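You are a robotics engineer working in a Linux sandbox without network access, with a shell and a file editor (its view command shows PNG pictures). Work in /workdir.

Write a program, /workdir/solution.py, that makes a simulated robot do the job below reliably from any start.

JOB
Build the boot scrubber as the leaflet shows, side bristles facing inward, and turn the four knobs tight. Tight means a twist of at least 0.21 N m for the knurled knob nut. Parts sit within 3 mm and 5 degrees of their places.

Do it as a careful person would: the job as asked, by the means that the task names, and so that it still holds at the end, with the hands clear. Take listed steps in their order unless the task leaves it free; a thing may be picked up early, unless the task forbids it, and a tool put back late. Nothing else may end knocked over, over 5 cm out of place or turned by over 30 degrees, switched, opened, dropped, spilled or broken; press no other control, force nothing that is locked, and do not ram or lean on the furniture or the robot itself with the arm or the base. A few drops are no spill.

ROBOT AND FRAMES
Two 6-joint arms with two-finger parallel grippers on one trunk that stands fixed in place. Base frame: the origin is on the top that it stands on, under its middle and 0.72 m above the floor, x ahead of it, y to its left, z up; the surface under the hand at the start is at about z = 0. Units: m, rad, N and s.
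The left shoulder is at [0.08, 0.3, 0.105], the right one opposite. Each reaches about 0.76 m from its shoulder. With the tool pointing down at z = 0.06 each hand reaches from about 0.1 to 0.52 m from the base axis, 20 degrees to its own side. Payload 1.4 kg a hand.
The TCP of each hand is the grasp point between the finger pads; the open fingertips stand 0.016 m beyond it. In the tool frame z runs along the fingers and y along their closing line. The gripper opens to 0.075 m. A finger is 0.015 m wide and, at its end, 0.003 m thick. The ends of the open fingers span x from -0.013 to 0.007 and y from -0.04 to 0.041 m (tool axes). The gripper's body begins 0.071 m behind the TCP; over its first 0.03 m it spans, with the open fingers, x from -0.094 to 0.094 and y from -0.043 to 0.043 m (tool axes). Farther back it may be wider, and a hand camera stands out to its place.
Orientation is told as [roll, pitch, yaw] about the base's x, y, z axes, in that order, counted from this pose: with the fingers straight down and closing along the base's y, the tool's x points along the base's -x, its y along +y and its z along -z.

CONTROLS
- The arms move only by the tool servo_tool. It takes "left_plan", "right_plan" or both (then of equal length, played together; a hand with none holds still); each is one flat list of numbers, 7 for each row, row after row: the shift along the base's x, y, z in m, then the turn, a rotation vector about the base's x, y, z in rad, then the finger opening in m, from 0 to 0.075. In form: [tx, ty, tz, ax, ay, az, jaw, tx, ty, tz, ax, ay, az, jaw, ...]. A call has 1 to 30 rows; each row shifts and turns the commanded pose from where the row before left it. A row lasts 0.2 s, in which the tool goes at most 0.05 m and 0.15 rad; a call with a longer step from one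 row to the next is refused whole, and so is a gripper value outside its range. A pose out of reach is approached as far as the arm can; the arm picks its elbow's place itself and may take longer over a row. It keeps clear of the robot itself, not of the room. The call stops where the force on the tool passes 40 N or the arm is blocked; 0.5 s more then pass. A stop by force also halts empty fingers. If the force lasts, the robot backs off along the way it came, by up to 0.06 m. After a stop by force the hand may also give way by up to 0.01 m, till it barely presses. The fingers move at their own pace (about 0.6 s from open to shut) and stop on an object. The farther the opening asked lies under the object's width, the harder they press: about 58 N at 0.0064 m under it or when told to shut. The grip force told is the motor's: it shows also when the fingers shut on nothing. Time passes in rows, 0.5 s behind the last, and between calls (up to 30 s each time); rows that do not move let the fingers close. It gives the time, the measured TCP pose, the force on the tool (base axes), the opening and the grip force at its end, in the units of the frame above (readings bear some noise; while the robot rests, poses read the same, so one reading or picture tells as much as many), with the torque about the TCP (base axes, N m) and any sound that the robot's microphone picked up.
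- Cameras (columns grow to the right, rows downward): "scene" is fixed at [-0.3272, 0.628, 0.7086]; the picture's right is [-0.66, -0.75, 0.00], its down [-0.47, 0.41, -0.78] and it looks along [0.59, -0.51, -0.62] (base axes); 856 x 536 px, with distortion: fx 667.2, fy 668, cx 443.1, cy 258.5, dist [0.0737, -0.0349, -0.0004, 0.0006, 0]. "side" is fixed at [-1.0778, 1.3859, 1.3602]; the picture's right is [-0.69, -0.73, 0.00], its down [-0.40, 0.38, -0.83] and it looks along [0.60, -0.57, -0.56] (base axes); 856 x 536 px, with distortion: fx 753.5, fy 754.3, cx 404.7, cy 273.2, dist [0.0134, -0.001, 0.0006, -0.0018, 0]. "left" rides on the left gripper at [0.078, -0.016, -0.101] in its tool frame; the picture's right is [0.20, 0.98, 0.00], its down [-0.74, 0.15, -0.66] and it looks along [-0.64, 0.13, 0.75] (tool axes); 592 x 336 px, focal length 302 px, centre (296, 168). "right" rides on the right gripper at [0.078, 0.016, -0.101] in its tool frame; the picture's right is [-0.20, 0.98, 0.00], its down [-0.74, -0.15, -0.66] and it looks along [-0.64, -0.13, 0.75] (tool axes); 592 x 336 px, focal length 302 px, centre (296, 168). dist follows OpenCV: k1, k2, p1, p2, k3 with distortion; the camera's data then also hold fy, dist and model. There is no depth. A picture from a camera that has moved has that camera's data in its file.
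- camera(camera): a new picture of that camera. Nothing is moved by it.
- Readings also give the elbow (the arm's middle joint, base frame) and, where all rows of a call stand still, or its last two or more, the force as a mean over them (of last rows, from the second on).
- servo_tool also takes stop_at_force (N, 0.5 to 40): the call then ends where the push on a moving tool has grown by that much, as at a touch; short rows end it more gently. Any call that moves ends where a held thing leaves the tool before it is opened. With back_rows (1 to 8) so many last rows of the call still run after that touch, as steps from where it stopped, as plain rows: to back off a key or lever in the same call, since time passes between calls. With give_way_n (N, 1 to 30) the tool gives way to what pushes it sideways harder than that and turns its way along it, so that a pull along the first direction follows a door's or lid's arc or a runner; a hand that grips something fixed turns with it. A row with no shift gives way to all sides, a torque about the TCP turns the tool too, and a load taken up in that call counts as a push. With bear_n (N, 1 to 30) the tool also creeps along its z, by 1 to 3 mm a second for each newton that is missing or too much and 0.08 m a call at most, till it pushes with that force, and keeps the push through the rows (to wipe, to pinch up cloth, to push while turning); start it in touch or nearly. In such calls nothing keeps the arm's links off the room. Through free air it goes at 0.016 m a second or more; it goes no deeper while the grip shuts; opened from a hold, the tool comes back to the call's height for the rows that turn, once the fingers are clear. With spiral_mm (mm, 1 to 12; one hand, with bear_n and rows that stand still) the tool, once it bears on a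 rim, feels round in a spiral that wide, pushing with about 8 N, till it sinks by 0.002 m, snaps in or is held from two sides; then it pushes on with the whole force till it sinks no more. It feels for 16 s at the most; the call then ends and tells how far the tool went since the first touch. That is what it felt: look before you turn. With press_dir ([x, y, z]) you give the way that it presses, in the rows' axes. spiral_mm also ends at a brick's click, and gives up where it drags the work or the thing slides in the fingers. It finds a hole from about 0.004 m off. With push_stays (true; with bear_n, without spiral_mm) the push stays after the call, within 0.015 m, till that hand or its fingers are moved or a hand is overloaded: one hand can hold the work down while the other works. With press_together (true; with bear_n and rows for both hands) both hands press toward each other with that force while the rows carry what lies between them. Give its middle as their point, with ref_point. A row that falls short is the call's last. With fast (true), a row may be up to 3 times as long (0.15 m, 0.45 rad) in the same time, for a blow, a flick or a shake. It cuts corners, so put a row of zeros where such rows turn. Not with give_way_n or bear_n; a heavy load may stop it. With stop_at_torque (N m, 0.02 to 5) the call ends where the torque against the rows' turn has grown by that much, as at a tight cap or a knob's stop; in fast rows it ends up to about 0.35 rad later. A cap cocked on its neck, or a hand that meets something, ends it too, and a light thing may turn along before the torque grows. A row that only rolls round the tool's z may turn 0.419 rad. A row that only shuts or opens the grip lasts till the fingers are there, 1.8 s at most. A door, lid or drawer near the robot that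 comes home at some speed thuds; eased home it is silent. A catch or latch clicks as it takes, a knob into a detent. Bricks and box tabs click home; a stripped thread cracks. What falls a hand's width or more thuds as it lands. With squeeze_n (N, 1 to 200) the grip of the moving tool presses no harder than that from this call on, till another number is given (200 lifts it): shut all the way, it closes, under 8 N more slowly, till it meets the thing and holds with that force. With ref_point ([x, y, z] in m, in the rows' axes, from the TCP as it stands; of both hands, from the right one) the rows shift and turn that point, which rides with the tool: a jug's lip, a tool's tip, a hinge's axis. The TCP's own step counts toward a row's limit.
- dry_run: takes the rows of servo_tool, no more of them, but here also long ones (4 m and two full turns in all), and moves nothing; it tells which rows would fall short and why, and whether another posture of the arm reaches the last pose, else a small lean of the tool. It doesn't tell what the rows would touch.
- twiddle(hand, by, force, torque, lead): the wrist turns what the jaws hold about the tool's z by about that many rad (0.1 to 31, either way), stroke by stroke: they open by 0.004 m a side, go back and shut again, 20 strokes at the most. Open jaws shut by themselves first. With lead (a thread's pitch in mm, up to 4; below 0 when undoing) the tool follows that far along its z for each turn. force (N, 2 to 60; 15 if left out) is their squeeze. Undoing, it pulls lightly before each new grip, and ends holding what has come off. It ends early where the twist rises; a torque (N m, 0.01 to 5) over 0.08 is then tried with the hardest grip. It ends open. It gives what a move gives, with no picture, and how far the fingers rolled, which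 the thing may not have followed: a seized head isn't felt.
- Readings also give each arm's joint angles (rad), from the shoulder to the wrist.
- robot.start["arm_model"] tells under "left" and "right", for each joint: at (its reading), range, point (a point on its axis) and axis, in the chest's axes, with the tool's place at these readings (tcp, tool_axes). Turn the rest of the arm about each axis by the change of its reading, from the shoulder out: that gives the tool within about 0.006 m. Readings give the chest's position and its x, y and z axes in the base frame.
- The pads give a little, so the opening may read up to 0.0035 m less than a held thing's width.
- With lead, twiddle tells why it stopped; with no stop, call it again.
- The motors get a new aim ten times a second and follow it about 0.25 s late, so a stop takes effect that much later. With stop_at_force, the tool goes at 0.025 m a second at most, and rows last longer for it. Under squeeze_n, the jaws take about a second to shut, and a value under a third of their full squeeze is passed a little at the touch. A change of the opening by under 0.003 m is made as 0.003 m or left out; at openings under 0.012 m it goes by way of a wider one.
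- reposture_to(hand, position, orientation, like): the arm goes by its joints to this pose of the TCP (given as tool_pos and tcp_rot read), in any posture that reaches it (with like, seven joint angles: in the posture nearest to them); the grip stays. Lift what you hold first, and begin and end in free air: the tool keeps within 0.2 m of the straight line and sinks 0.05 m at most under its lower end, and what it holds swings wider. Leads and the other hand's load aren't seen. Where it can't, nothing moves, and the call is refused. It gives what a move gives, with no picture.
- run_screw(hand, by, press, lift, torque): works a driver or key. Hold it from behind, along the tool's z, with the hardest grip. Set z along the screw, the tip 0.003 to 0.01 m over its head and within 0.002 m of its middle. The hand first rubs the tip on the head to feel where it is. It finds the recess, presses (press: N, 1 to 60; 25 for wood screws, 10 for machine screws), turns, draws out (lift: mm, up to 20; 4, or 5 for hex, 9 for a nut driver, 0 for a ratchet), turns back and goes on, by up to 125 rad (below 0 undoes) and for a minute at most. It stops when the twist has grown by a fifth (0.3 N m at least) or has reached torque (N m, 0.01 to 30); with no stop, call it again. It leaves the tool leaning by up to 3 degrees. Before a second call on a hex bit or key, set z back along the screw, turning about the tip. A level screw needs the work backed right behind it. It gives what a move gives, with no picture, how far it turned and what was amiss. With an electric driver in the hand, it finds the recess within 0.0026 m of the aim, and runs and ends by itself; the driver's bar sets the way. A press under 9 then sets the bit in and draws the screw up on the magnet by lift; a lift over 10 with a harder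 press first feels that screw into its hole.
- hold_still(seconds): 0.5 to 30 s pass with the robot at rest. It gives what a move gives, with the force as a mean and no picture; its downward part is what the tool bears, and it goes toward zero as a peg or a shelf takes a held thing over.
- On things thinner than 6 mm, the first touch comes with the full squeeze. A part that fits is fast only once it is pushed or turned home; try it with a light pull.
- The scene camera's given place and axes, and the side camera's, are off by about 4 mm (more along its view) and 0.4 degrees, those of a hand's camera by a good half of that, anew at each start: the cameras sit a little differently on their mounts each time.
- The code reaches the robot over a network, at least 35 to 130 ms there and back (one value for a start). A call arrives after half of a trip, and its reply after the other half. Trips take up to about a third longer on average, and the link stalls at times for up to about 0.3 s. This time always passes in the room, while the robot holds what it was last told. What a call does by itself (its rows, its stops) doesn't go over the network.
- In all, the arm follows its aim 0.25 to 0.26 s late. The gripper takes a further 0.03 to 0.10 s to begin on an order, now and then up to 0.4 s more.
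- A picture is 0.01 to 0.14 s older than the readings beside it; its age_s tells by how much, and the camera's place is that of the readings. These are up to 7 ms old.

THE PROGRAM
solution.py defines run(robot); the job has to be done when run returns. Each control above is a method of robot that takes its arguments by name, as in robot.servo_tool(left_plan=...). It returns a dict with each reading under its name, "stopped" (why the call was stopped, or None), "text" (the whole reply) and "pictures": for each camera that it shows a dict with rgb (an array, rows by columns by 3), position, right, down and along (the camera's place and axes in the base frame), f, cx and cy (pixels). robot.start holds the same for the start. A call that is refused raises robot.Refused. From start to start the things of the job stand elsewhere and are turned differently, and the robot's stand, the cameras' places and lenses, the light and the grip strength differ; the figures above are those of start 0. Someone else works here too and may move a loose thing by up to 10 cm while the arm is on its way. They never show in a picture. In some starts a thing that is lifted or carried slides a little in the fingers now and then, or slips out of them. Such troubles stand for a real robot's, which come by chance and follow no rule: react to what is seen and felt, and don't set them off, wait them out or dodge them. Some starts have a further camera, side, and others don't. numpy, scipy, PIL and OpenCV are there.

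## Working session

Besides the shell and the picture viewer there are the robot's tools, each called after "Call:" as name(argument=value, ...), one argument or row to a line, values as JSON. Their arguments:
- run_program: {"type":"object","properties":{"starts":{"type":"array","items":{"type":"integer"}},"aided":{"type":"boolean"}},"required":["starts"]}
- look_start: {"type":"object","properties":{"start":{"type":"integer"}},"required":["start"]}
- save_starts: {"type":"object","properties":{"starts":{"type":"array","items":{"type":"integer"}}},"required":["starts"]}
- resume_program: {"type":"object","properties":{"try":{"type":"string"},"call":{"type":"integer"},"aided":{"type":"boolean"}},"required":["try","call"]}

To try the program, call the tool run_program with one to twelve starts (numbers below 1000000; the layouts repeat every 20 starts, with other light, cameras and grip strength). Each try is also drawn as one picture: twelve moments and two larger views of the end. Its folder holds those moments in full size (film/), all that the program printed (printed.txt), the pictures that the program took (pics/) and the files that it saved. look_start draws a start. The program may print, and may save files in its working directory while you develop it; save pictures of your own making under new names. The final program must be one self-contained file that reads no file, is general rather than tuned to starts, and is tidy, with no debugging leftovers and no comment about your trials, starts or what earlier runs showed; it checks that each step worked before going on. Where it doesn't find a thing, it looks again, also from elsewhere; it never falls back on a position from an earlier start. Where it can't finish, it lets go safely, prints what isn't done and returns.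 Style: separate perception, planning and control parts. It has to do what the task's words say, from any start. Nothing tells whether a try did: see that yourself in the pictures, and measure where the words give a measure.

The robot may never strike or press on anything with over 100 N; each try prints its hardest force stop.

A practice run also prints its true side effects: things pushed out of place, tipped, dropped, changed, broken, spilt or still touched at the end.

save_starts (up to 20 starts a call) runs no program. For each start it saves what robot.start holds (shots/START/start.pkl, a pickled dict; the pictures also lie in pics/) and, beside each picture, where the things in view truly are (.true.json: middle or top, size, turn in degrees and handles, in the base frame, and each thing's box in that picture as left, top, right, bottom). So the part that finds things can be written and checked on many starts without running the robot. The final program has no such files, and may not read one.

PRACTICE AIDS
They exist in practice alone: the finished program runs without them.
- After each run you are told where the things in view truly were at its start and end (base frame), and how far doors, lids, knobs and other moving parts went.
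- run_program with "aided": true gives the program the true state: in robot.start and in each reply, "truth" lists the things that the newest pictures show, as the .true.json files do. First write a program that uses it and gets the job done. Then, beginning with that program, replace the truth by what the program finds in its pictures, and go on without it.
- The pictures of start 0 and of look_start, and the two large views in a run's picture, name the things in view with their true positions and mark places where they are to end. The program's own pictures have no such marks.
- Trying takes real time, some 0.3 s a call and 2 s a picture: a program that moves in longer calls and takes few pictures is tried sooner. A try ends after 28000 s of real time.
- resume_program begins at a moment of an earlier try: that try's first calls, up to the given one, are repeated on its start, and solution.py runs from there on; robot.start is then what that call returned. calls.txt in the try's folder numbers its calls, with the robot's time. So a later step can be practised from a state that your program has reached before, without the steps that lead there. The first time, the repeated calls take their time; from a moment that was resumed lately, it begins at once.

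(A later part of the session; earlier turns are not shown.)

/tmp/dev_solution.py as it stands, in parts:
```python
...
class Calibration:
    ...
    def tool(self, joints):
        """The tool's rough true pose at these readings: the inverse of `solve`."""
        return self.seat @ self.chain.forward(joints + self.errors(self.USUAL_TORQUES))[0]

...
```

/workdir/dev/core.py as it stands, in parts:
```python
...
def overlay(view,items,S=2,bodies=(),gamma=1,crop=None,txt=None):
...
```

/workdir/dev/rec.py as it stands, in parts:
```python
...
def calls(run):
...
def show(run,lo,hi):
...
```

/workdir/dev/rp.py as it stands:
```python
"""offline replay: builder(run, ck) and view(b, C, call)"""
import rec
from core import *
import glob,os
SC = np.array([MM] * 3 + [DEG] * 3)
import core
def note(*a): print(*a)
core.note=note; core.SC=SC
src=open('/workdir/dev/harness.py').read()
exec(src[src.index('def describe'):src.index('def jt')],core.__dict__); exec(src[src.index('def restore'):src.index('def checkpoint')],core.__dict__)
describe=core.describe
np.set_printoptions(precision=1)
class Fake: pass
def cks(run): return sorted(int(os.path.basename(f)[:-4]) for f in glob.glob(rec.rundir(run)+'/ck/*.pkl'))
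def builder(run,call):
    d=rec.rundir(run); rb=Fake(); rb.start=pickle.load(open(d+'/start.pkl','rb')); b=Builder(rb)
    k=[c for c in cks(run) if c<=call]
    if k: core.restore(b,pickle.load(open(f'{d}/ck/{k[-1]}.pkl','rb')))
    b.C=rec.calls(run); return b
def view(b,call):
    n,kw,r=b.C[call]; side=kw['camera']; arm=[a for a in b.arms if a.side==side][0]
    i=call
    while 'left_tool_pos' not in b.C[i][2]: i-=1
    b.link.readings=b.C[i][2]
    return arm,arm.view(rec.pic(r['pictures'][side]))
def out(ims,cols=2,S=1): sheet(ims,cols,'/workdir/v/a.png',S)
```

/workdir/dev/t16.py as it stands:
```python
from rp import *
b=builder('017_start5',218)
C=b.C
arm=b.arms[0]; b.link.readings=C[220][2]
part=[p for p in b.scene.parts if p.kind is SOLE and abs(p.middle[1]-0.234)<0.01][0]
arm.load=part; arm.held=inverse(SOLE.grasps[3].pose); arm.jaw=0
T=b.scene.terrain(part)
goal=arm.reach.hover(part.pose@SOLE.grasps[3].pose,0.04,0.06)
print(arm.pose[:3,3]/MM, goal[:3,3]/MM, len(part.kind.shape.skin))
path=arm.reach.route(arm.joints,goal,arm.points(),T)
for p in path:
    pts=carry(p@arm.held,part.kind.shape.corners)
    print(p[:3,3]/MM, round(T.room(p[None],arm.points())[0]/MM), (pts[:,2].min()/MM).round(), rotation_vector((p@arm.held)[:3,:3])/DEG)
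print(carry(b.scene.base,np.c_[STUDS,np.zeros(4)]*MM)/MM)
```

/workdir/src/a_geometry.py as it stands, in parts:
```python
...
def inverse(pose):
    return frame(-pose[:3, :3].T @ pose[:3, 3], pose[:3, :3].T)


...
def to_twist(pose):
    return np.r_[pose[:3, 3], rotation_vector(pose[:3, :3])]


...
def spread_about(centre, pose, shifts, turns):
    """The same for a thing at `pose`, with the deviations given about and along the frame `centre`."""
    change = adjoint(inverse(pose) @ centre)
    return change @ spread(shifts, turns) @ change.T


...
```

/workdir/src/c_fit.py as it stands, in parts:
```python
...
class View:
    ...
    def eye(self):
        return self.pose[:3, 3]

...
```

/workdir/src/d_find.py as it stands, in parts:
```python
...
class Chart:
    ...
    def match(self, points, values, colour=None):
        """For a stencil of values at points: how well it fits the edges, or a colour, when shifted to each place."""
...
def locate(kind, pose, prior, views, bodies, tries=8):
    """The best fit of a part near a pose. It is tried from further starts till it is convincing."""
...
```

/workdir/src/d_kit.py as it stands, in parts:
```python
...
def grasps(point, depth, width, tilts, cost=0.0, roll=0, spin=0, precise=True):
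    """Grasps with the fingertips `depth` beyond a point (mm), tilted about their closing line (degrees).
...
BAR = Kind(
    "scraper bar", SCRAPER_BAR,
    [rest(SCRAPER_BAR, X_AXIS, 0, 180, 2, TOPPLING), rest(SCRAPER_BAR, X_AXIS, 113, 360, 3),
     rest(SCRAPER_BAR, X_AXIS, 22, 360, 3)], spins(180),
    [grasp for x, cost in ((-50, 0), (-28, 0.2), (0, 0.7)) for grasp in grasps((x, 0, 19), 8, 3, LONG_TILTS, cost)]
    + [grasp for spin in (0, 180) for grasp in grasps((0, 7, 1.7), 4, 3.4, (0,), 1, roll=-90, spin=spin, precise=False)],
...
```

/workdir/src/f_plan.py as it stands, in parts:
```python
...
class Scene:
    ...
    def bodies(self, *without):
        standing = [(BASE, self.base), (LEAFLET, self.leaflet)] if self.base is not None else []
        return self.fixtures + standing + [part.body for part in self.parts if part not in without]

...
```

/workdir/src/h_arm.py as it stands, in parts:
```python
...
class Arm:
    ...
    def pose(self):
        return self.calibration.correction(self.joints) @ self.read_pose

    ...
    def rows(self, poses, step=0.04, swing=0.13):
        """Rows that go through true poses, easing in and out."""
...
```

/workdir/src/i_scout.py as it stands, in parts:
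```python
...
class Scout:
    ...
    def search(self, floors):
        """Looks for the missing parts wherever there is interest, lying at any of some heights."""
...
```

```bash
cd /workdir/dev; python -c "
import rec
C=rec.calls('017_start5')
for i in (223,226): print([l for l in C[i][2]['text'].split('\n') if not l.startswith(('left_','right_'))], C[i][2]['stopped'])
"; grep -v "checkpoint" ../runs/017_start2/notes.txt | sed 's/^\[ *\([0-9]*\)[^]]*\]/\1/' | tr -s ' ' | cut -c1-150 | awk '($1>=495 && $1<=530) || ($1>=603 && $1<=619)' | grep -v "find\|skip"; python rec.py 017_start2 495 497 501 514 523 610 613 619 710
```

```text
['clock: 313.4', "left hand out of reach, approached as far as the arm can: row 7 (row 7: the arm would meet the robot's body; short by 0.004 m and 0.017 rad)", "left joints allow a turn about the tool's z of: [0.0, -1.92]", 'chest position: [-0.0002, 0.0001, 0.1051]', 'chest axes: [[1.0, 0.0, 0.0001], [0.0, 1.0, 0.0001], [-0.0001, -0.0001, 1.0]]'] None
['clock: 319.0', "left hand out of reach, approached as far as the arm can: row 4 (row 4: the arm would meet the robot's body; short by 0.016 m and 0.07 rad)", "left joints allow a turn about the tool's z of: [0.0, -1.396]", 'chest position: [-0.0002, 0.0001, 0.1051]', 'chest axes: [[1.0, 0.0, 0.0], [0.0, 1.0, 0.0], [0.0, 0.0, 1.0]]'] None
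495 load knob 0.83 40 [ 0.1 -0.3 -1.5 -0. -1. 0. ]
495 TO True [237.3 -43.1 128.4] 0.1
495 travel right [237. -45.3 180.5] 11
497 load knob 0.73 35 [-0.3 0.3 0.6 -0.1 -0.2 0.1]
497 base 0.75 113 [-0.8 1.8 0.9 0.1 0.1 0.1] 1.9
500 load knob 0.55 26 [ 0.7 0.1 -1. 0.3 0. -0.1]
500 base 0.78 90 [-0. 0.7 0.4 0.1 0.1 -0. ] 0.7
500 line [[-1.0, 0.5, 0.6]] [ 0.1 -0.2 0. ]
504 load knob 0.57 32 [-0.2 0.1 0.2 0.2 -0.2 -0.1]
504 base 0.82 72 [ 0.8 -0.6 -0.4 0. 0. -0. ] 1.1
504 line [[-0.3, 0.8, 0.5]] [ 0.3 -0.3 0.2]
507 load knob 0.57 28 [-0. -0.4 -0.1 0. 0.1 -0. ]
507 base 0.81 74 [-0.3 -0.2 -0.5 0. 0.1 0.1] 0.5
507 line [[1.1, -0.3, -0.3]] [-0.2 0. 0. ]
510 load knob 0.56 27 [-0.4 0.2 0.4 -0.1 0.2 0. ]
510 base 0.83 79 [-0.9 -0.1 -0.4 0. 0.1 0.1] 1.1
510 line [[1.1, 0.2, -0.5]] [-0.4 0.2 -0.1]
512 load knob 0.55 31 [ 0.2 0.4 -0.1 0. 0.1 -0. ]
512 base 0.83 82 [-0.4 -0.4 -0.2 0. 0.1 0.1] 0.6
512 line [[0.2, 0.0, -0.4]] [-0. 0. -0.1]
514 load knob 0.55 27 [ 0. -0.4 -0.3 0.1 -0. -0. ]
514 base 0.82 87 [-1.1 0.6 0.2 0.1 0.1 0.1] 1.4
514 peck knob [0. 0.] seen [0.5] at [ 0.3 -0.3]
516 load knob 0.56 27 [-0.6 0.2 -0.3 -0. -0.4 0. ]
516 base 0.77 89 [-1. 0.3 0.8 0. 0. 0.1] 1.3
516 line [[-0.6, -1.0, 1.8]] [ 0.3 0. -0.2]
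519 load knob 0.54 26 [ 0.8 0. 0.7 0.1 0.2 -0. ]
519 base 0.84 83 [-0.6 -0. 0.3 0. 0. 0.1] 0.7
519 line [[-0.5, -0.7, -0.8]] [-0.7 -0. 0.3]
521 load knob 0.56 27 [-0.3 0. -0. -0.2 0.1 0.1]
521 base 0.86 74 [ 0.2 -0.2 -0.2 0. 0.1 -0. ] 0.5
521 line [[-0.4, 0.1, -0.4]] [-0.2 -0. 0.2]
523 load knob 0.56 28 [ 0.3 -0.4 -0. 0.1 -0.3 -0. ]
523 base 0.84 69 [ 0.6 -0.6 -0.6 0. 0.1 -0.1] 1.1
523 peck knob [0. 0.] seen [-0.1] at [-0.5 0.7]
525 load knob 0.58 28 [-0.3 0.1 -0.2 -0.1 0.2 0. ]
525 base 0.84 75 [ 0.6 -0.9 0.4 0. 0. -0.1] 1.4
525 line [[-0.5, 1.6, 0.6]] [0.5 0. 0. ]
527 load knob 0.58 32 [ 0.1 0.2 0.1 0.1 -0.1 -0. ]
527 base 0.77 87 [-0.1 -0.1 0.4 0.1 0.1 -0. ] 0.2
527 line [[-0.2, -0.2, 0.2]] [ 0.2 -0.3 -0.1]
529 load knob 0.56 27 [ 0.5 -0.4 0.1 0.1 0. -0. ]
529 base 0.8 80 [-0.1 -0.3 0.3 0.1 0.1 0. ] 0.4
529 peck knob [-0.2 -1.2] seen [0.3] at [ 0.2 -0.5]
603 load knob 0.58 29 [-0.1 -0.2 -0.3 0.2 0.1 -0.1]
603 base 0.83 75 [ 0.4 0.5 -0.5 0.1 0.2 -0.1] 0.9
603 peck knob [-0.3 -2.4] seen [-0.3] at [ 0.1 -2.6]
605 load knob 0.54 26 [-0.1 -0.2 -0.4 0.2 0.1 -0.1]
605 base 0.79 85 [ 0.2 -0.3 0.6 0.1 0.1 -0.1] 0.7
605 line [[0.2, -3.7, 1.8]] [-0.2 -0.6 0.1]
608 load knob 0.56 30 [ 0.5 0.5 0.4 0. -0.6 -0. ]
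608 base 0.82 74 [ 0.3 0.3 1.1 0. 0. -0. ] 0.4
608 line [[-0.1, -0.3, -0.3]] [0.8 0.1 0.1]
610 load knob 0.53 25 [-0.1 -0.1 0.2 0.2 -0.8 -0.1]
610 base 0.76 81 [-0.2 -0.1 0.2 0.1 0.1 -0. ] 0.3
610 peck knob [0.3 2.4] seen [3.9] at [0.1 2.3]
613 load knob 0.79 38 [ 0.1 -0.3 0.1 -0.2 -1.1 0.1]
613 base 0.61 29 [ 0.1 -0.5 0.5 0. -0. 0. ] 0.5
613 pull -3.9447479898215425 124.8857654589524
617 stroke right 4 -187.5 239.99999999999997
617 travel right [237.3 -43.1 169.9] 34
619 base 0.77 82 [-0.7 0.1 0.1 0. 0.1 0. ] 0.7
619 knob 0.92 49 [-0.9 0.3 -0.6] true [236.8 -42.8 124. ]
[495, 497, 514, 523, 610, 613, 619, 710]
```

View /workdir/v/a.png

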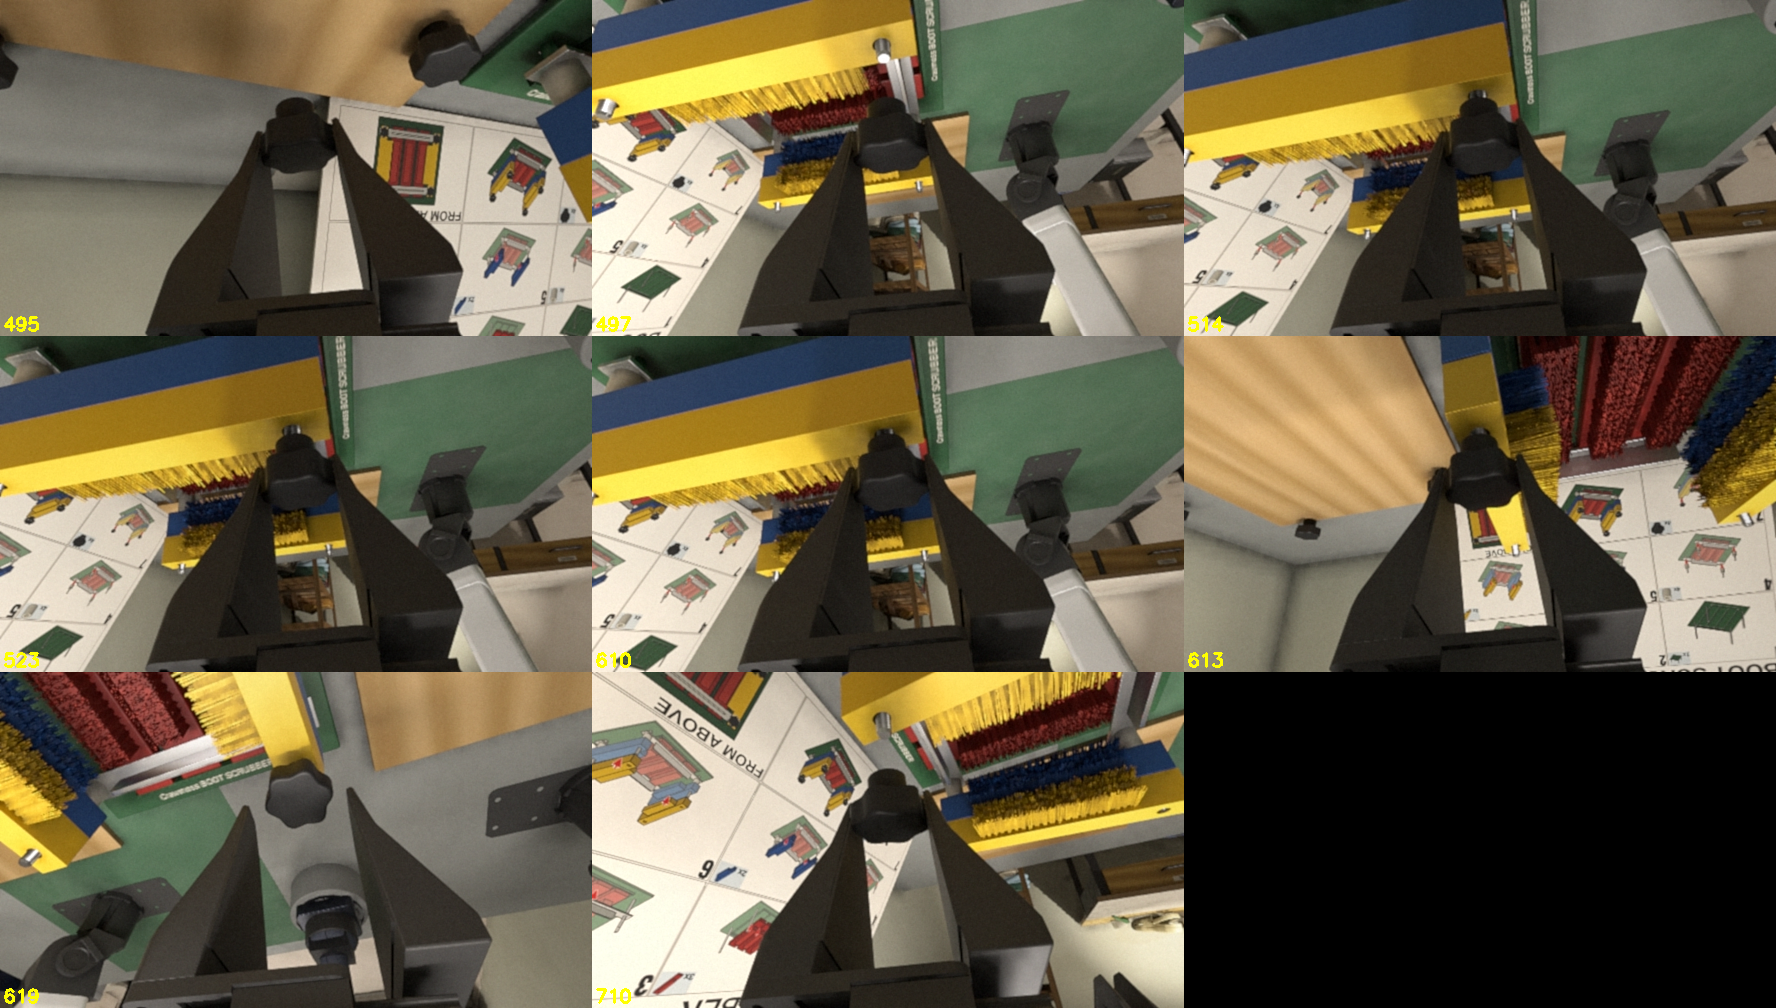

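```bash
cd /workdir/dev; cat > t17.py <<'E'
import rec,os,numpy as np,resource
for run in ('017_start1','017_start2'):
    C=rec.calls(run); rows=[]; clock=0
    for i,(n,kw,r) in enumerate(C):
        clock=r.get('clock',clock)
        if n=='camera':
            P=list(r['pictures'].values())[0]; rows.append((i,clock,os.path.getmtime(P['file'])))
    R=np.array(rows); print(R[::25]-R[0])
    d=np.diff(R,axis=0)
    for lo,hi in((0,190),(190,490),(490,800)):
        m=(R[1:,0]>=lo)&(R[1:,0]<hi)
        print(run,lo,np.linalg.lstsq(np.c_[d[m,0]-1,d[m,1],np.ones(m.sum())],d[m,2],rcond=None)[0].round(2))
rec.show('017_start1',643,650); rec.show('017_start2',691,698)
E
python t17.py | cut -c1-330; grep -h TEXT ../runs/017*/notes.txt | cut -c19-120 | sed 's/[0-9.]\+/N/g' | sort | uniq -c | sort -rn | head -20; free -m; /usr/bin/time -v python t16.py 2>&1 | grep -i "maximum res"
```

```text
[[   0.     0.     0. ]
 [  54.   139.1    0. ]
 [ 122.   236.1    0. ]
 [ 195.   300.6    0. ]
 [ 292.   416.1    0. ]
 [ 383.   539.6    0. ]
 [ 470.   666.7    0. ]
 [ 543.   763.2    0. ]
 [ 707.  1099.6    0. ]]
017_start1 0 [0. 0. 0.]
017_start1 190 [0. 0. 0.]
017_start1 490 [0. 0. 0.]
[[   0.     0.     0. ]
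 [  54.   113.7    0. ]
 [ 120.   226.3    0. ]
 [ 183.   298.5    0. ]
 [ 268.   409.9    0. ]
 [ 339.   515.2    0. ]
 [ 423.   621.2    0. ]
 [ 509.   732.7    0. ]
 [ 583.   816.1    0. ]
 [ 728.  1115.7    0. ]]
017_start2 0 [0. 0. 0.]
017_start2 190 [0. 0. 0.]
017_start2 490 [0. 0. 0.]
643 r 22 [-5.5 -1.2 -0.3] [  -5.    -5.3 -149.9] 0.0 {'stop_at_torque': 0.4} -> [246.8 -52.7 145.1] [ -3.1 -12.5 -18.9] [-0.4, 0.3, 0.0] [-0.41, 0.05, 0.09] 0.0316 987.9 
644 r 1 [0. 0. 0.] [0. 0. 0.] 0.044  -> [245.2 -51.  145.2] [ -2.7 -11.5 -19.3] [-0.4, 0.4, -0.2] [0.01, -0.06, 0.05] 0.0437 988.9 
645 r 22 [5. 1. 0.] [  5.    5.4 149.8] 0.044  -> [248.2 -51.3 146.2] [  2.6 -11.5 128.8] [-1.3, -1.9, -0.9] [0.03, -0.06, -0.03] 0.0437 993.9 
646 r 1 [ 1.1  0.7 -0.3] [ 0.1 -0.1  0.2] 0.044  -> [249.5 -49.7 145.8] [  2.1 -11.7 129.2] [1.0, -0.1, 0.1] [-0.03, -0.04, -0.05] 0.0437 994.6 
647 r 1 [0. 0. 0.] [0. 0. 0.] 0.0 {'squeeze_n': 30} -> [249.8 -49.7 145.8] [  2.1 -11.7 129.3] [-0.2, -0.2, 1.1] [0.05, -0.01, -0.01] 0.0316 996.0 
648 r 22 [-4.8 -1.5 -0.5] [  -5.2   -5.4 -149.8] 0.0 {'stop_at_torque': 0.4} -> [249.4 -51.7 145.4] [ 0.6 -9.4 80.7] [-0.3, -1.0, 0.5] [-0.07, -0.11, -0.01] 0.0316 998.8 ['stopped in row 10 (right hand): the torque grew by the amount asked; the commanded pose is now the measured one']
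649 r 1 [0. 0. 0.] [0. 0. 0.] 0.044  -> [249.3 -51.7 145.4] [ 0.6 -9.4 80.3] [-0.5, -0.3, 0.3] [0.01, -0.02, 0.04] 0.0437 999.8 
650 camera {'camera': 'right'}
691 r 1 [0. 0. 0.] [0. 0. 0.] 0.044  -> [237.9 -36.6 150.6] [  0.2   3.2 -66.2] [0.2, 1.4, 0.0] [0.01, 0.01, 0.01] 0.0441 1054.6 
692 r 30 [-1.3  0.8 -3. ] [  4.6 -10.6 216. ] 0.044  -> [237.1 -35.6 147.2] [ -1.6  -2.8 149.2] [1.6, 3.3, 1.3] [-0.02, 0.01, -0.03] 0.0441 1061.2 
693 r 4 [-0.1  0.3  0.6] [ 0.7 -1.3 23.7] 0.044  -> [235.7 -34.7 148. ] [ -2.7  -2.1 173.3] [0.6, 2.1, 0.5] [0.0, -0.02, -0.02] 0.0441 1062.6 
694 r 1 [ 0.2 -0.4 -0.3] [ 0.1 -0.1  0. ] 0.044  -> [235.6 -34.7 148. ] [ -2.7  -2.1 173.3] [0.5, 1.3, 0.0] [-0.02, 0.02, 0.02] 0.0441 1063.3 
695 r 1 [0. 0. 0.] [0. 0. 0.] 0.0 {'squeeze_n': 30} -> [236.3 -35.7 147.3] [ -3.4  -2.1 173.2] [0.3, 0.0, 0.7] [0.2, -0.07, 0.02] 0.031 1064.7 
696 r 30 [ 1.9 -1.9  1. ] [  -4.9   10.5 -215.9] 0.0 {'stop_at_torque': 0.4} -> [236.4 -37.1 147.7] [  2.5   1.8 -17.2] [-0.3, 0.6, 0.1] [-0.21, 0.11, 0.03] 0.0316 1074.2 ['stopped in row 29 (right hand): the torque grew by the amount asked; the commanded pose is now the measured one']
697 r 1 [0. 0. 0.] [0. 0. 0.] 0.044  -> [236.6 -37.2 147.7] [  2.5   1.9 -17.4] [0.3, 0.0, 0.6] [0.0, 0.04, 0.0] 0.0444 1075.1 
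698 camera {'camera': 'right'}
      2  TEXT ['stopped in row N (right hand): the torque grew by the amount asked; the commanded pose is now
               total        used        free      shared  buff/cache   available
Mem:            3984         352        3500          13         359        3632
Swap:              0           0           0
```

```bash
cd /workdir/dev; grep -v "checkpoint" ../runs/017_start1/notes.txt | sed 's/^\[ *\([0-9]*\)[^]]*\]/\1/' | tr -s ' ' | cut -c1-150 | awk '($1>=219 && $1<=281)' | grep -v "find\|skip"; python -c "
import rec
rec.show('017_start1',222,232)" | cut -c1-200; python - <<'E'
import resource
exec(open('t16.py').read().split("print(arm.pose")[0])
print(resource.getrusage(resource.RUSAGE_SELF).ru_maxrss/1024)
E
```

```text
219 load scraper bar 0.66 87 [-2.2 0.3 1.7 -0.2 -1.2 0.5]
219 TO True [420.9 62.1 36. ] 1.9
219 travel left [420.7 97. 166.4] 22
221 load scraper bar 0.72 91 [ 0.3 -0.4 -0. 0.2 2.8 -0.5]
221 base 0.8 88 [-0.9 -1.1 0.5 -0. 0.1 -0. ] 1.3
225 load scraper bar 0.79 98 [ 0.1 -0.4 0.6 0. 0.4 -0. ]
225 base 0.83 82 [ 0.2 -0.1 1. -0.1 0. 0. ] 0.3
225 line [[-0.7, -1.3, -1.1], [-1.0, -1.3, -1.7]] [ 0.2 0.3 -0.1]
227 load scraper bar 0.75 93 [ 0.4 0.2 -0.4 -0.2 1. 0.2]
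227 base 0.82 87 [-0.3 -0.9 0.6 -0. 0.1 -0. ] 0.9
227 line [[0.7, 2.2, 1.3], [0.9, 2.2, -1.8]] [ 0.9 -0.3 0.1]
230 load scraper bar 0.68 81 [ 0.8 -0.2 -0. -0.7 2.2 0.1]
230 base 0.84 88 [-0.4 -0.9 0.4 -0. 0.1 0. ] 0.9
230 line [[-0.2, 2.2, 3.1], [0.8, 2.4, -5.1]] [ 2.4 -0.9 0.3]
233 load scraper bar 0.67 78 [ 0.4 -0.3 0.2 -0.3 0. 0.6]
233 base 0.74 51 [ 0.2 0.2 0.7 -0. -0. -0.1] 0.4
233 line [[-1.1, -0.7, -0.1], [-1.1, -0.7, -0.4]] [ 0.1 -0.5 0. ]
235 load scraper bar 0.67 78 [-0.3 0.1 -0.6 -0.2 -0. 0.1]
235 base 0.76 50 [ 0.5 0. 0.7 -0. -0.1 -0. ] 0.5
235 line [[0.1, 0.1, 0.4], [-0.2, 0.1, 2.0]] [-0.4 -0.2 -0.1]
237 load scraper bar 0.77 89 [-0.1 0.3 -0.2 0.9 -2.6 -1.1]
237 base 0.73 61 [-0.1 -0.5 0.2 -0. -0. -0. ] 0.6
237 peck scraper bar [0. 0.] seen [12.5 2.2] at [ 0.5 -0.3]
239 load scraper bar 0.71 84 [-0.1 -0.4 0.9 -0.3 1.8 0.5]
239 base 0.74 49 [ 0.2 0.2 0.5 -0. -0. -0.1] 0.4
239 line [[0.5, -0.5, 0.9], [0.6, -0.5, 5.0]] [-1.2 0.7 0. ]
241 load scraper bar 0.73 87 [-0.2 0.1 -0.2 -0.1 -0.4 0.3]
241 base 0.8 71 [-1.6 -2.1 0.5 -0.1 0. -0.3] 3.2
241 line [[2.3, 2.4, -0.4], [2.7, 2.4, 0.6]] [-0.3 -0.1 0.1]
245 load scraper bar 0.73 89 [-0.2 0.3 -0.5 0.6 -1.6 -0.7]
245 base 0.83 81 [-1.2 -1.2 1.3 -0.1 0.1 -0.2] 2.0
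245 line [[-1.7, -2.2, -1.3], [-1.3, -2.1, 3.2]] [-1.3 0.9 0.1]
248 load scraper bar 0.67 80 [ 0.6 -0.3 0.2 -0.6 1.8 0.4]
248 base 0.83 89 [-1.5 -1.8 0.6 -0.1 0.1 -0.2] 2.7
248 line [[1.0, 1.6, 2.5], [0.9, 1.7, -3.7]] [ 1.8 -0.7 -0. ]
251 load scraper bar 0.75 88 [-0.3 0.5 -0.2 0.4 -1.5 -0.6]
251 base 0.77 51 [ 0.2 -0.3 0.4 -0. -0. -0. ] 0.4
251 line [[-1.3, -2.1, -1.6], [-1.5, -2.1, 2.6]] [-1.2 0.4 -0.1]
256 load scraper bar 0.77 95 [-0.3 -0.2 0.3 0.3 -0.4 0.1]
256 base 0.71 58 [-0.7 -0.8 0.8 -0. -0.1 -0.1] 1.2
256 peck scraper bar [0. 0.] seen [12.1 11. ] at [ 0.8 -0.1]
257 lower 51 [-15.3 -1. -20.5 -1.7 -1.3 1.2] 25.5 [ 0.2 0.4 11.1]
259 lower 55 [-13. -0. -16.7 -1.4 -1.5 0.9] 21.1 [ 3.1 0.6 10.5]
261 lower 54 [-15.3 -0.9 -17.1 -1.3 -1.6 1.1] 22.7 [0.2 1.6 9.5]
263 lower 55 [-14.9 -1.2 -16.3 -1.4 -1.6 1.1] 21.9 [ 3.2 1.6 12.1]
265 lower 54 [-15.2 -1.2 -16.6 -1.3 -1.5 1.1] 22.3 [1.3 0.9 9.1]
267 lower 53 [-15. -0.6 -18.1 -1.5 -1.8 1.2] 23.4 [0.6 0.7 9.8]
269 lower 55 [-14.9 -1.1 -16.1 -1.4 -1.2 1.1] 21.7 [-0.1 0.9 7.6]
271 lower 54 [-3.9 -0.5 -6.3 -0.7 -0.7 0.7] 7.4 [0.4 0. 0.5]
272 lower 31 [-1.7 -0.3 -2.7 -0.3 -0.5 0.4] 3.2 [0.8 0.1 0.4]
273 lower 4 [-1.7 -0.3 -2.9 -0.3 -0.6 0.5] 3.4 [-0.4 0. 0.8]
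274 lower -2 [-1.9 -0.4 -3.4 -0.4 -0.6 0.5] 3.9 [-1. -0.2 -1.1]
276 rise left 4.0000000000000036
277 travel left [333. 117.9 185.2] 28
279 base 0.8 345 [0.3 0.3 0.3 0. 0.1 0.1] 0.8
279 VERIFY scraper bar 0.66 141 [-0.5 0.2 2.8] [3.8 2. ]
279 travel left [398.9 9.2 167. ] 9
281 base 0.82 200 [-0.5 -0.5 0.4 -0.1 0. -0.2] 1.2
281 VERIFY scraper bar 0.8 202 [-0.2 0.7 1.8] [1.7 2.3]
281 PICK left sleeve [428.3 328.1 21.2] yaw -1 tilt 0 grasp 2 cost 0.8 0.2
281 travel left [426.9 330.7 99.4] 16
222 l 2 [ 0.  -3.5 -8.6] [-3.1 -0.4 -0.3] 0.0  -> [411.6  96.2 153.4] [ -4.1 -34.  -87.9] [4.4, -1.8, 1.7] [0.04, 0.06, 0.05] 0.0033 342.1 
223 l 1 [-0.4 -0.   2.5] [-0.3 -0.2  0.1] 0.0  -> [411.4  96.1 155.1] [ -4.  -34.1 -88. ] [0.8, -0.1, -0.8] [0.06, 0.01, -0.03] 0.0033 342.9 
224 l 1 [-0.2  0.   1.3] [-0.2 -0.1  0.1] 0.0  -> [411.6  96.2 156.9] [ -4.1 -34.7 -87.8] [1.0, -0.4, -0.6] [0.07, 0.0, 0.0] 0.0033 343.7 
225 camera {'camera': 'left'}
226 l 1 [0.8 1.3 1.2] [-0.2 -0.3  0.1] 0.0  -> [412.4  97.8 157.9] [ -3.8 -34.9 -87.8] [1.5, -0.6, 0.1] [0.04, 0.03, 0.04] 0.0033 344.6 
227 camera {'camera': 'left'}
228 l 1 [-0.6 -1.8 -0.3] [-0.9  0.3  0. ] 0.0  -> [412.2  96.3 159.2] [ -3.9 -35.7 -87.7] [-2.8, 0.6, -1.6] [0.08, -0.07, 0.0] 0.0033 345.5 
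229 l 1 [-0.3 -0.2 -1.1] [-0.1  0.2 -0. ] 0.0  -> [411.6  96.6 158.2] [ -3.9 -35.7 -87.7] [2.1, -1.2, 0.3] [0.04, 0.03, -0.03] 0.0033 346.3 
230 camera {'camera': 'left'}
231 l 1 [ 0.3 -1.2  0. ] [-2.4  0.8 -0.1] 0.0  -> [411.1  95.1 158.6] [ -5. -38. -87.] [1.2, -0.8, -0.3] [0.07, 0.03, -0.02] 0.0033 347.4 
232 l 1 [ 0.6  0.1 -0.4] [-0.1  0.1 -0.2] 0.0  -> [411.3  95.3 158.6] [ -5. -38. -87.] [0.1, 0.5, -1.1] [0.04, 0.01, 0.01] 0.0033 348.2 
156.75390625
```

```bash
cd /workdir/dev; grep -n "def overlay" -A16 core.py; grep -n "def sheet" -A12 core.py; cat > t18.py <<'E'
from rp import *
b=builder('017_start1',219); C=b.C
part=[p for p in b.scene.parts if p.kind is BAR and not p.fitted][0]
held=inverse(BAR.grasps[12].pose)
ims=[]
for c in (219,221,230,237):
    arm,v=view(b,c); tool=arm.pose
    prior=spread_about(np.eye(4),held,np.array([3,1.4,3]),np.array([1.6,4,1.6]))
    fit=locate(BAR,tool@held,prior,[v],b.scene.bodies(part))
    print(c,fit.support,fit.amount,to_twist(inverse(tool)@fit.pose@inverse(held))/SC, np.sqrt(np.diag(np.linalg.inv(fit.information)))/SC)
    ims.append(overlay(v,[(BAR.shape,fit.pose)],S=2))
out(ims,2)
E
python t18.py
```

```text
9:def overlay(view,items,S=2,bodies=(),gamma=1,crop=None,txt=None):
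10-    im=np.clip(255*(view.image[:,:,::-1]/255)**gamma,0,255).astype(np.uint8); im=cv2.resize(im,None,fx=S,fy=S,interpolation=cv2.INTER_CUBIC)
11-    for k,(shape,pose) in enumerate(items):
12-        ln=outline(view,shape,pose,list(bodies)+[b for j,b in enumerate(items) if j!=k])
13-        if not len(ln.points): continue
14-        off,cl=find_edges(view,ln,1)
15-        for p,o,c in zip(ln.pixels,off,cl): cv2.circle(im,tuple(np.round(((p+.5)*S-.5)*16).astype(int)),14,(0,255,0) if (abs(o)<1 and c>.3) else (255,0,255),-1,cv2.LINE_AA,4)
16-    if crop is not None: im=im[int(crop[1]*S):int(crop[3]*S),int(crop[0]*S):int(crop[2]*S)].copy()
17-    if txt is not None: cv2.putText(im,str(txt),(3,im.shape[0]-6),0,0.6,(0,255,255),2)
18-    return im
19-def wire(im,view,shape,pose,S=1,col=(0,255,255)):
20-    for so in shape.solids:
21-        X=carry(pose,so.points); X=X[(X-view.eye)@view.pose[:3,2]>0.01]
22-        for p in view.project(X):
23-            if abs(p).max()<3000: cv2.circle(im,tuple(np.round(((p+.5)*S-.5)*16).astype(int)),12,col,-1,cv2.LINE_AA,4)
24-    return im
25-def hand_shape(opening):
219 0.6604947131299578 87.18828881302271 [-2.2  0.3  1.6 -0.2 -1.   0.5] [0.8 0.2 1.  0.3 0.9 0.2]
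221 0.7022592875459325 81.39673869343385 [ 0.2 -0.4  0.6 -0.9  4.6  0.4] [0.7 0.1 0.7 0.3 0.6 0.1]
230 0.7658782925927142 90.92138208664831 [-0.5 -0.3  1.6 -0.5  3.5  0.2] [0.7 0.1 0.6 0.3 0.5 0.1]
237 0.7279394993509655 90.57200139072843 [-1.5 -0.   2.8 -0.3  2.7 -0. ] [0.6 0.2 0.4 0.2 0.3 0.1]
```

View /workdir/v/a.png

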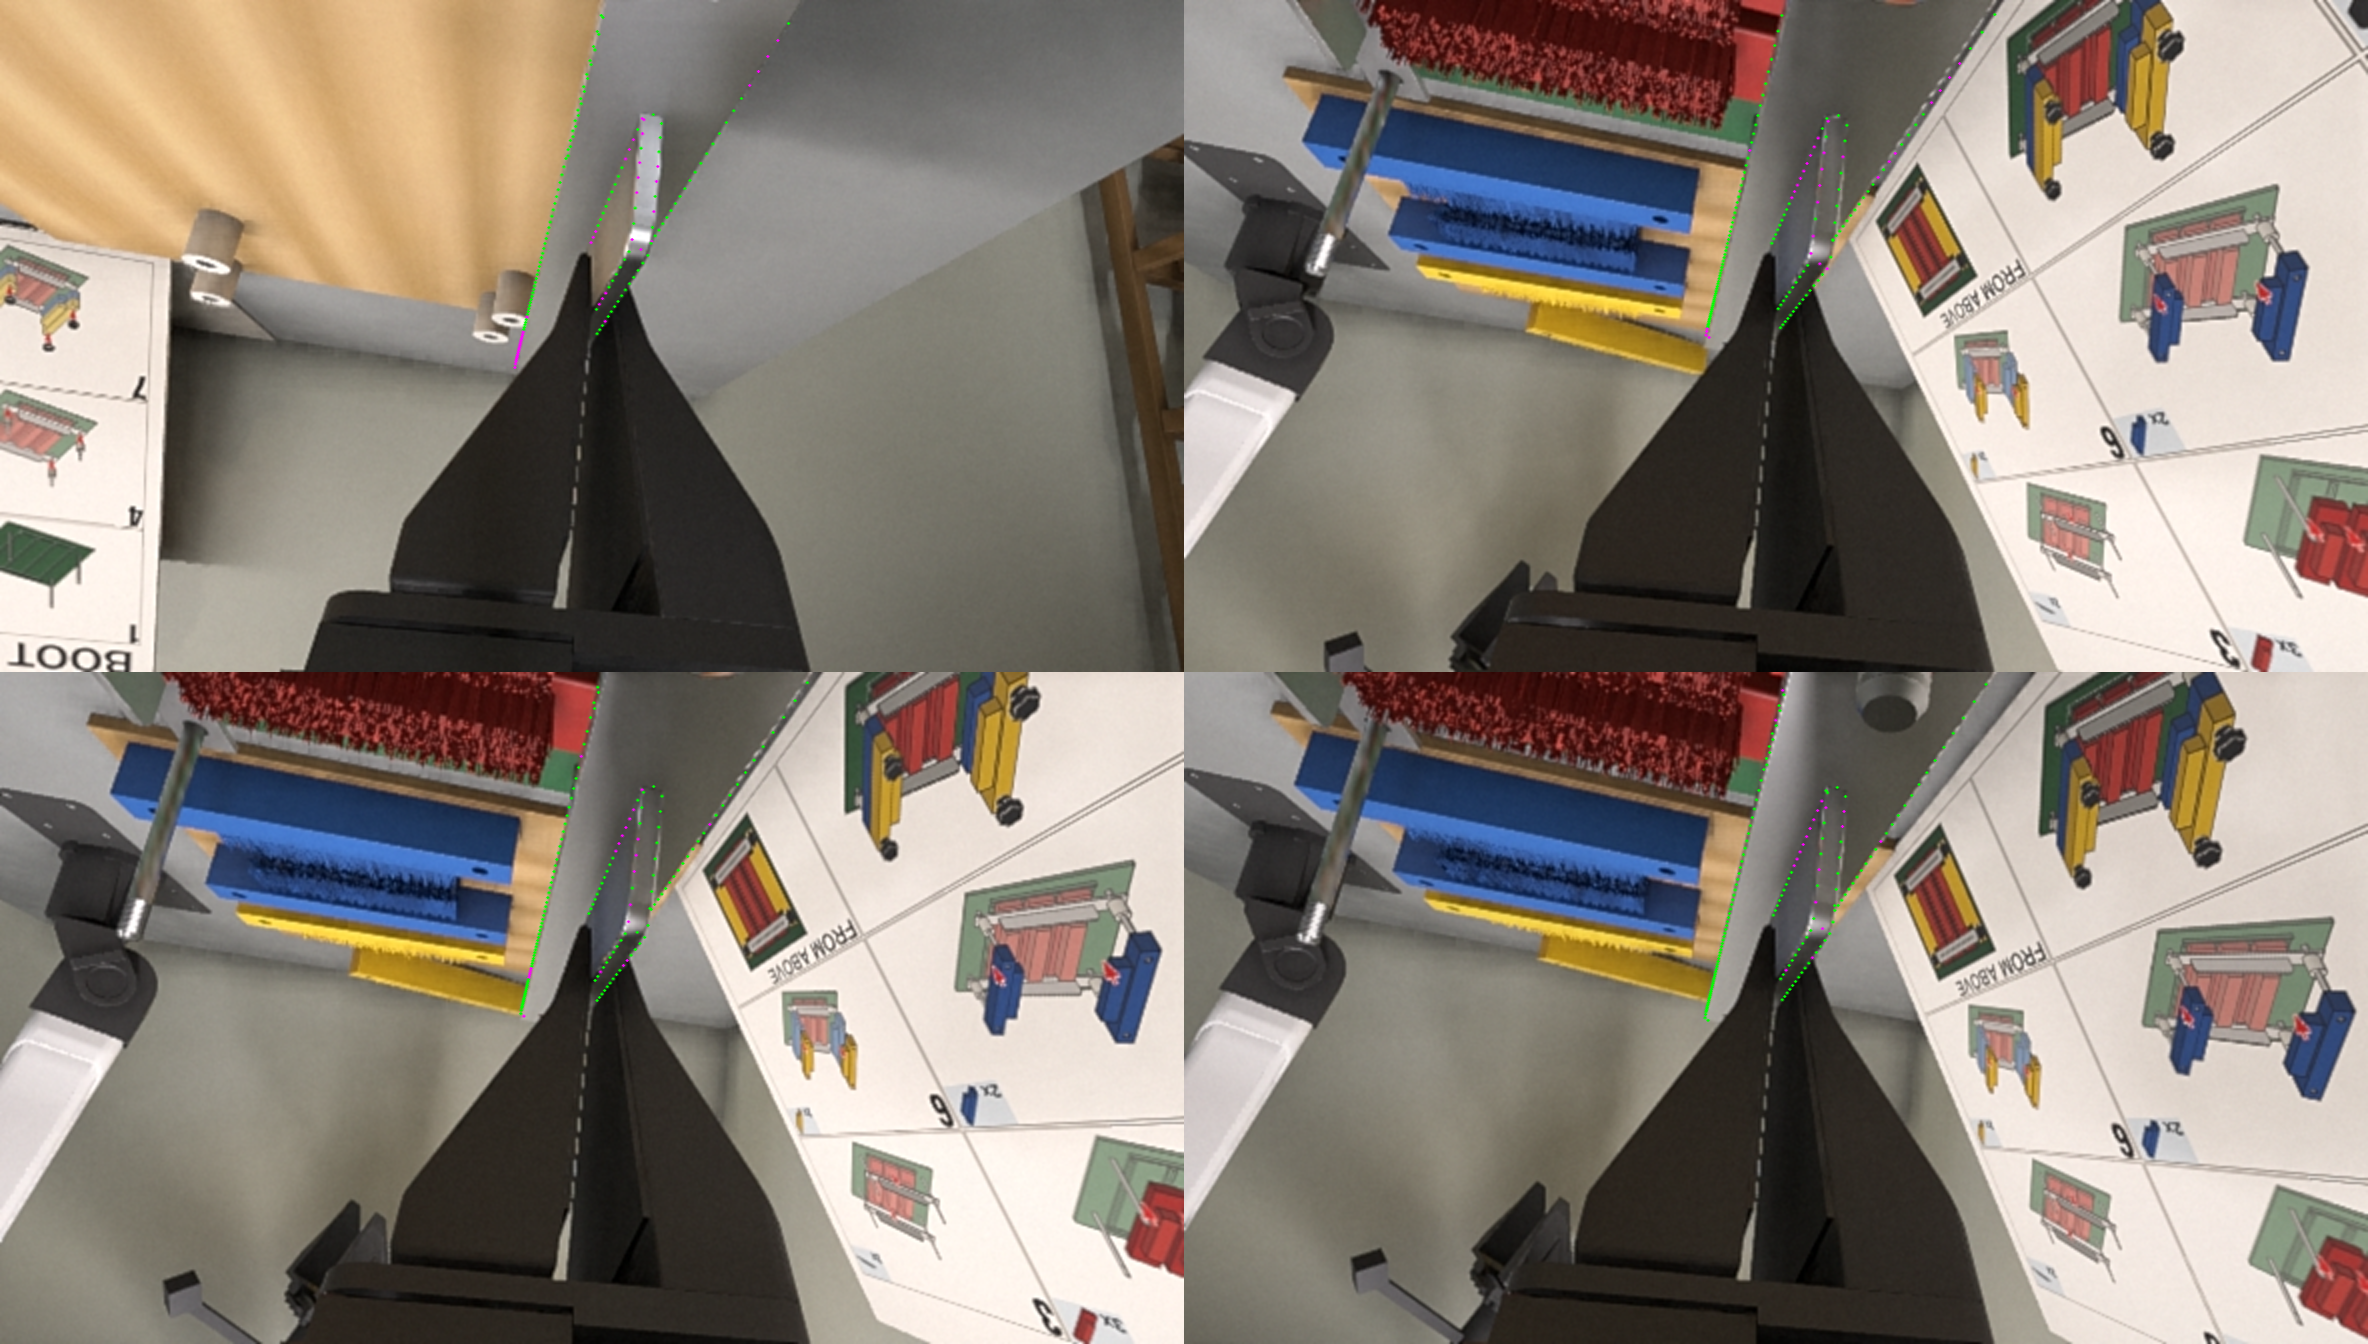

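```bash
cd /workdir/dev; cat > loads.py <<'E'
import re,sys,glob,numpy as np
np.set_printoptions(precision=1,suppress=True,linewidth=200)
for d in sorted(glob.glob(f'/workdir/runs/{sys.argv[1]}*')):
    print(d); cur=None
    def flush():
        if cur and cur[1] and (len(sys.argv)<3 or re.search(sys.argv[2],cur[0])):
            A=np.array(cur[1]); T=np.cumsum(A[:,2:],0)
            print(f'{cur[0]:34s} n={len(A):2d} sup {A[:,0].min():.2f}-{A[:,0].max():.2f} amt {A[:,1].mean():3.0f} first',T[0],'last',T[-1][[0,2,4]],'pitch',T[:6,4])
    for l in open(d+'/notes.txt'):
        m=re.match(r'\[ *(\d+).*PICK (\w)\w+ ([a-z ]+) \[.*grasp (\d+)',l)
        if m: flush(); cur=(f'{m[1]} {m[2]} {m[3]} g{m[4]}',[])
        m=re.search(r'  load [a-z ]+ ([\d.]+) (\d+) \[(.*)\]',l)
        if m and cur: cur[1].append([float(m[1]),float(m[2]),*map(float,m[3].split())])
    flush()
E
python loads.py 017 | cut -c1-190
```

```text
/workdir/runs/017_start1
73 l red sole brush g3             n= 4 sup 0.99-0.99 amt  28 first [-0.2  0.1 -1.  -0.1  0.4 -0. ] last [-0.4 -1.9 -0.3] pitch [ 0.4  0.3 -0.1 -0.3]
95 l red sole brush g3             n= 4 sup 0.96-0.99 amt  27 first [-0.4  0.5 -1.9 -0.3  0.8  0.2] last [-0.6 -2.4  0.3] pitch [0.8 0.7 0.7 0.3]
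117 l red sole brush g2            n=18 sup 0.71-1.00 amt  24 first [-0.  -0.1 -0.4 -0.   0.2 -0.2] last [ 0.1 -1.6  0.2] pitch [ 0.2  0.4  0.9  0.2  1.5 -0.2]
185 l scraper bar g4               n= 4 sup 0.74-0.80 amt  94 first [-1.6  0.2  0.3 -0.  -0.5  0.3] last [-0.7 -0.8  1.2] pitch [-0.5  1.   1.6  1.2]
211 l scraper bar g12              n=14 sup 0.66-0.79 amt  87 first [-2.2  0.3  1.7 -0.2 -1.2  0.5] last [-1.1  1.8  2.3] pitch [-1.2  1.6  2.   3.   5.2  5.2]
281 l sleeve g2                    n= 5 sup 0.93-0.96 amt  42 first [ 1.   0.1 -1.2  0.1 -0.3  0.1] last [ 1.2 -1.  -0.2] pitch [-0.3 -0.3 -0.2  0.  -0.2]
307 l sleeve g1                    n= 5 sup 0.79-0.95 amt  33 first [ 0.6  0.4 -0.3 -0.9 -0.  -0.7] last [ 1.3 -0.9  1.4] pitch [-0.   0.8  1.1  1.3  1.4]
337 l sleeve g6                    n= 4 sup 0.78-0.94 amt  36 first [-1.7 -0.  -1.7 -0.1  0.2  0. ] last [-1.4 -1.8  0.3] pitch [0.2 0.2 0.4 0.3]
361 l sleeve g7                    n= 4 sup 0.84-0.92 amt  38 first [ 0.   0.6 -0.5  0.2  0.3 -0.1] last [ 0.1 -0.   0.5] pitch [0.3 0.6 0.7 0.5]
386 r blue side brush g18          n= 4 sup 0.89-0.90 amt 140 first [-1.3  0.7 -0.2 -0.4 -0.3  0. ] last [-1.6 -0.3 -0.2] pitch [-0.3 -0.2 -0.2 -0.2]
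411 l blue side brush g39          n= 4 sup 0.81-0.88 amt 128 first [-0.3  0.5 -2.7  0.   0.2  0.4] last [-0.4 -2.2  0.2] pitch [0.2 0.1 0.1 0.2]
435 r yellow side brush g36        n= 2 sup 0.95-0.95 amt 102 first [-1.1  0.8 -1.7 -0.1 -0.2  0.4] last [-1.4 -1.7  0. ] pitch [-0.2  0. ]
453 l yellow side brush g38        n= 4 sup 0.91-0.92 amt 150 first [-2.1  0.2 -1.  -0.1 -0.2  0.2] last [-1.1 -0.6 -0.3] pitch [-0.2 -0.3 -0.4 -0.3]
476 r yellow side brush g39        n= 2 sup 0.93-0.97 amt 116 first [-1.4  0.9 -0.7 -0.1 -0.   0.5] last [-1.7 -0.3 -0.1] pitch [-0.  -0.1]
494 l yellow side brush g19        n= 4 sup 0.87-0.93 amt  93 first [-3.1 -0.4 -1.8  0.1 -1.  -0.4] last [-3. -2. -1.] pitch [-1.  -0.9 -1.  -1. ]
517 r knob g6                      n=13 sup 0.53-0.82 amt  33 first [-1.2  0.3 -1.3  0.  -1.1 -0. ] last [-1.2 -0.8 -2.9] pitch [-1.1 -1.1 -1.5 -1.1 -1.3 -1.6]
651 r knob g6                      n= 3 sup 0.68-0.84 amt  38 first [-0.5  0.2 -1.1  0.2 -0.7 -0.1] last [-0.3 -0.8 -0.5] pitch [-0.7 -0.5 -0.5]
679 l knob g6                      n= 4 sup 0.75-0.79 amt  50 first [-1.3 -0.1 -0.1 -0.4 -0.9  0.2] last [-1.5 -0.8 -0.6] pitch [-0.9 -0.8 -0.7 -0.6]
713 l knob g5                      n= 3 sup 0.76-0.79 amt  36 first [-1.6  0.1  0.5 -0.2 -0.9  0. ] last [-1.5  0.1 -0.9] pitch [-0.9 -0.9 -0.9]
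/workdir/runs/017_start2
84 l red sole brush g2             n= 4 sup 0.96-1.00 amt  24 first [-0.   0.   0.  -0.  -0.1 -0.4] last [ 0.  -1.4  1.1] pitch [-0.1  0.1  0.2  1.1]
107 l red sole brush g2            n= 5 sup 0.96-0.99 amt  23 first [-0.  -0.   1.8  0.1 -1.8  0.2] last [0.  0.  0.4] pitch [-1.8 -1.7  0.1  0.2  0.4]
157 l red sole brush g3            n=11 sup 0.97-1.00 amt  27 first [-0.  -0.2 -0.2  0.   0.2 -0.1] last [-0.1 -1.  -0.5] pitch [0.2 0.3 1.2 0.3 0.1 0. ]
202 l scraper bar g4               n= 4 sup 0.78-0.81 amt  91 first [-0.6  0.3 -1.5  0.1 -1.1  0. ] last [-0.8 -1.6  1.3] pitch [-1.1  0.5  1.2  1.3]
226 l scraper bar g4               n= 4 sup 0.75-0.82 amt  85 first [-1.7  0.1 -2.2  0.1 -1.   0. ] last [-2.5 -1.4 -1.4] pitch [-1.  -0.9 -0.6 -1.4]
249 l sleeve g2                    n= 4 sup 0.86-0.97 amt  41 first [-0.1  0.1 -0.9  0.3 -1.2  0.1] last [ 0.6 -0.7 -0.2] pitch [-1.2 -0.2 -0.1 -0.2]
273 l sleeve g2                    n= 6 sup 0.85-0.97 amt  42 first [-0.4  0.1 -0.1 -0.1 -0.2 -0. ] last [ 0.1 -0.5 -0.2] pitch [-0.2 -0.1 -0.1 -0.1 -0.2 -0.2]
300 l sleeve g2                    n= 4 sup 0.95-0.96 amt  41 first [ 0.8  0.2 -0.9  0.2 -0.4  0.1] last [ 0.8 -1.  -0.5] pitch [-0.4 -0.4 -0.4 -0.5]
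333 l sleeve g1                    n= 6 sup 0.94-0.99 amt  35 first [ 0.5  0.5 -0.9 -0.5  0.3 -0.4] last [ 0.3 -1.8 -0.2] pitch [ 0.3  0.3 -0.2 -0.1 -0.4 -0.2]
364 r blue side brush g18          n= 4 sup 0.77-0.86 amt 128 first [-0.2 -0.3  0.6  0.  -0.1  0.2] last [ 0.1  0.9 -0.1] pitch [-0.1 -0.1 -0.2 -0.1]
388 l blue side brush g38          n= 4 sup 0.88-0.90 amt 142 first [ 0.1  0.6 -0.6  0.3  0.5  0.1] last [ 0.7 -0.8  0.6] pitch [0.5 0.6 0.6 0.6]
413 r yellow side brush g10        n= 4 sup 0.87-0.89 amt 129 first [-0.3  0.3  0.4  0.2 -0.3  0.1] last [-0.7  0.5 -0.4] pitch [-0.3 -0.3 -0.4 -0.4]
437 r yellow side brush g36        n= 2 sup 0.94-0.95 amt 104 first [ 0.5 -0.1 -0.7  0.1  0.2 -0.7] last [ 0.1 -0.7 -0.1] pitch [ 0.2 -0.1]
457 l yellow side brush g31        n= 6 sup 0.90-0.95 amt 131 first [-0.1  0.3 -0.3 -0.3  0.2 -0.2] last [ 0.2 -0.7  0.1] pitch [0.2 0.1 0.1 0.  0.1 0.1]
487 r knob g6                      n=43 sup 0.43-0.83 amt  29 first [ 0.1 -0.3 -1.5 -0.  -1.   0. ] last [ 1.3  0.2 -3.6] pitch [-1.  -1.2 -1.2 -1.4 -1.3 -1.1]
699 r knob g6                      n= 6 sup 0.77-0.81 amt  44 first [-2.2  0.  -2.3 -0.1 -0.9  0.1] last [-2.7 -1.7 -0.8] pitch [-0.9 -0.7 -0.7 -0.8 -0.9 -0.8]
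/workdir/runs/017_start5
84 l red sole brush g2             n= 2 sup 0.00-0.72 amt  11 first [-0.  -9.8 -1.5  4.7 -0.   0.1] last [ 0.  -1.5  0. ] pitch [-0.  0.]
104 l red sole brush g3            n=39 sup 0.96-1.00 amt  27 first [ 0.   0.2  0.1 -0.   1.   0.4] last [-0.   0.2  0.5] pitch [1.  0.9 2.6 2.6 2.2 2.4]
/workdir/runs/017_start9
74 l red sole brush g2             n= 4 sup 0.99-1.00 amt  24 first [-0.  -0.2 -0.1  0.1  0.2  0.1] last [ 0.  -0.7  0.5] pitch [0.2 0.2 0.3 0.5]
97 l red sole brush g3             n=10 sup 0.98-0.99 amt  27 first [ 0.1  0.2  0.6 -0.1  1.   0. ] last [-0.4 -1.1 -0.5] pitch [1.  1.1 1.5 0.7 1.1 0.2]
139 l red sole brush g9            n= 5 sup 0.86-1.00 amt  16 first [ 0.   0.   0.  -0.  -0.   0.1] last [0.  0.1 0. ] pitch [-0.  -0.   0.1  0.1  0. ]
```

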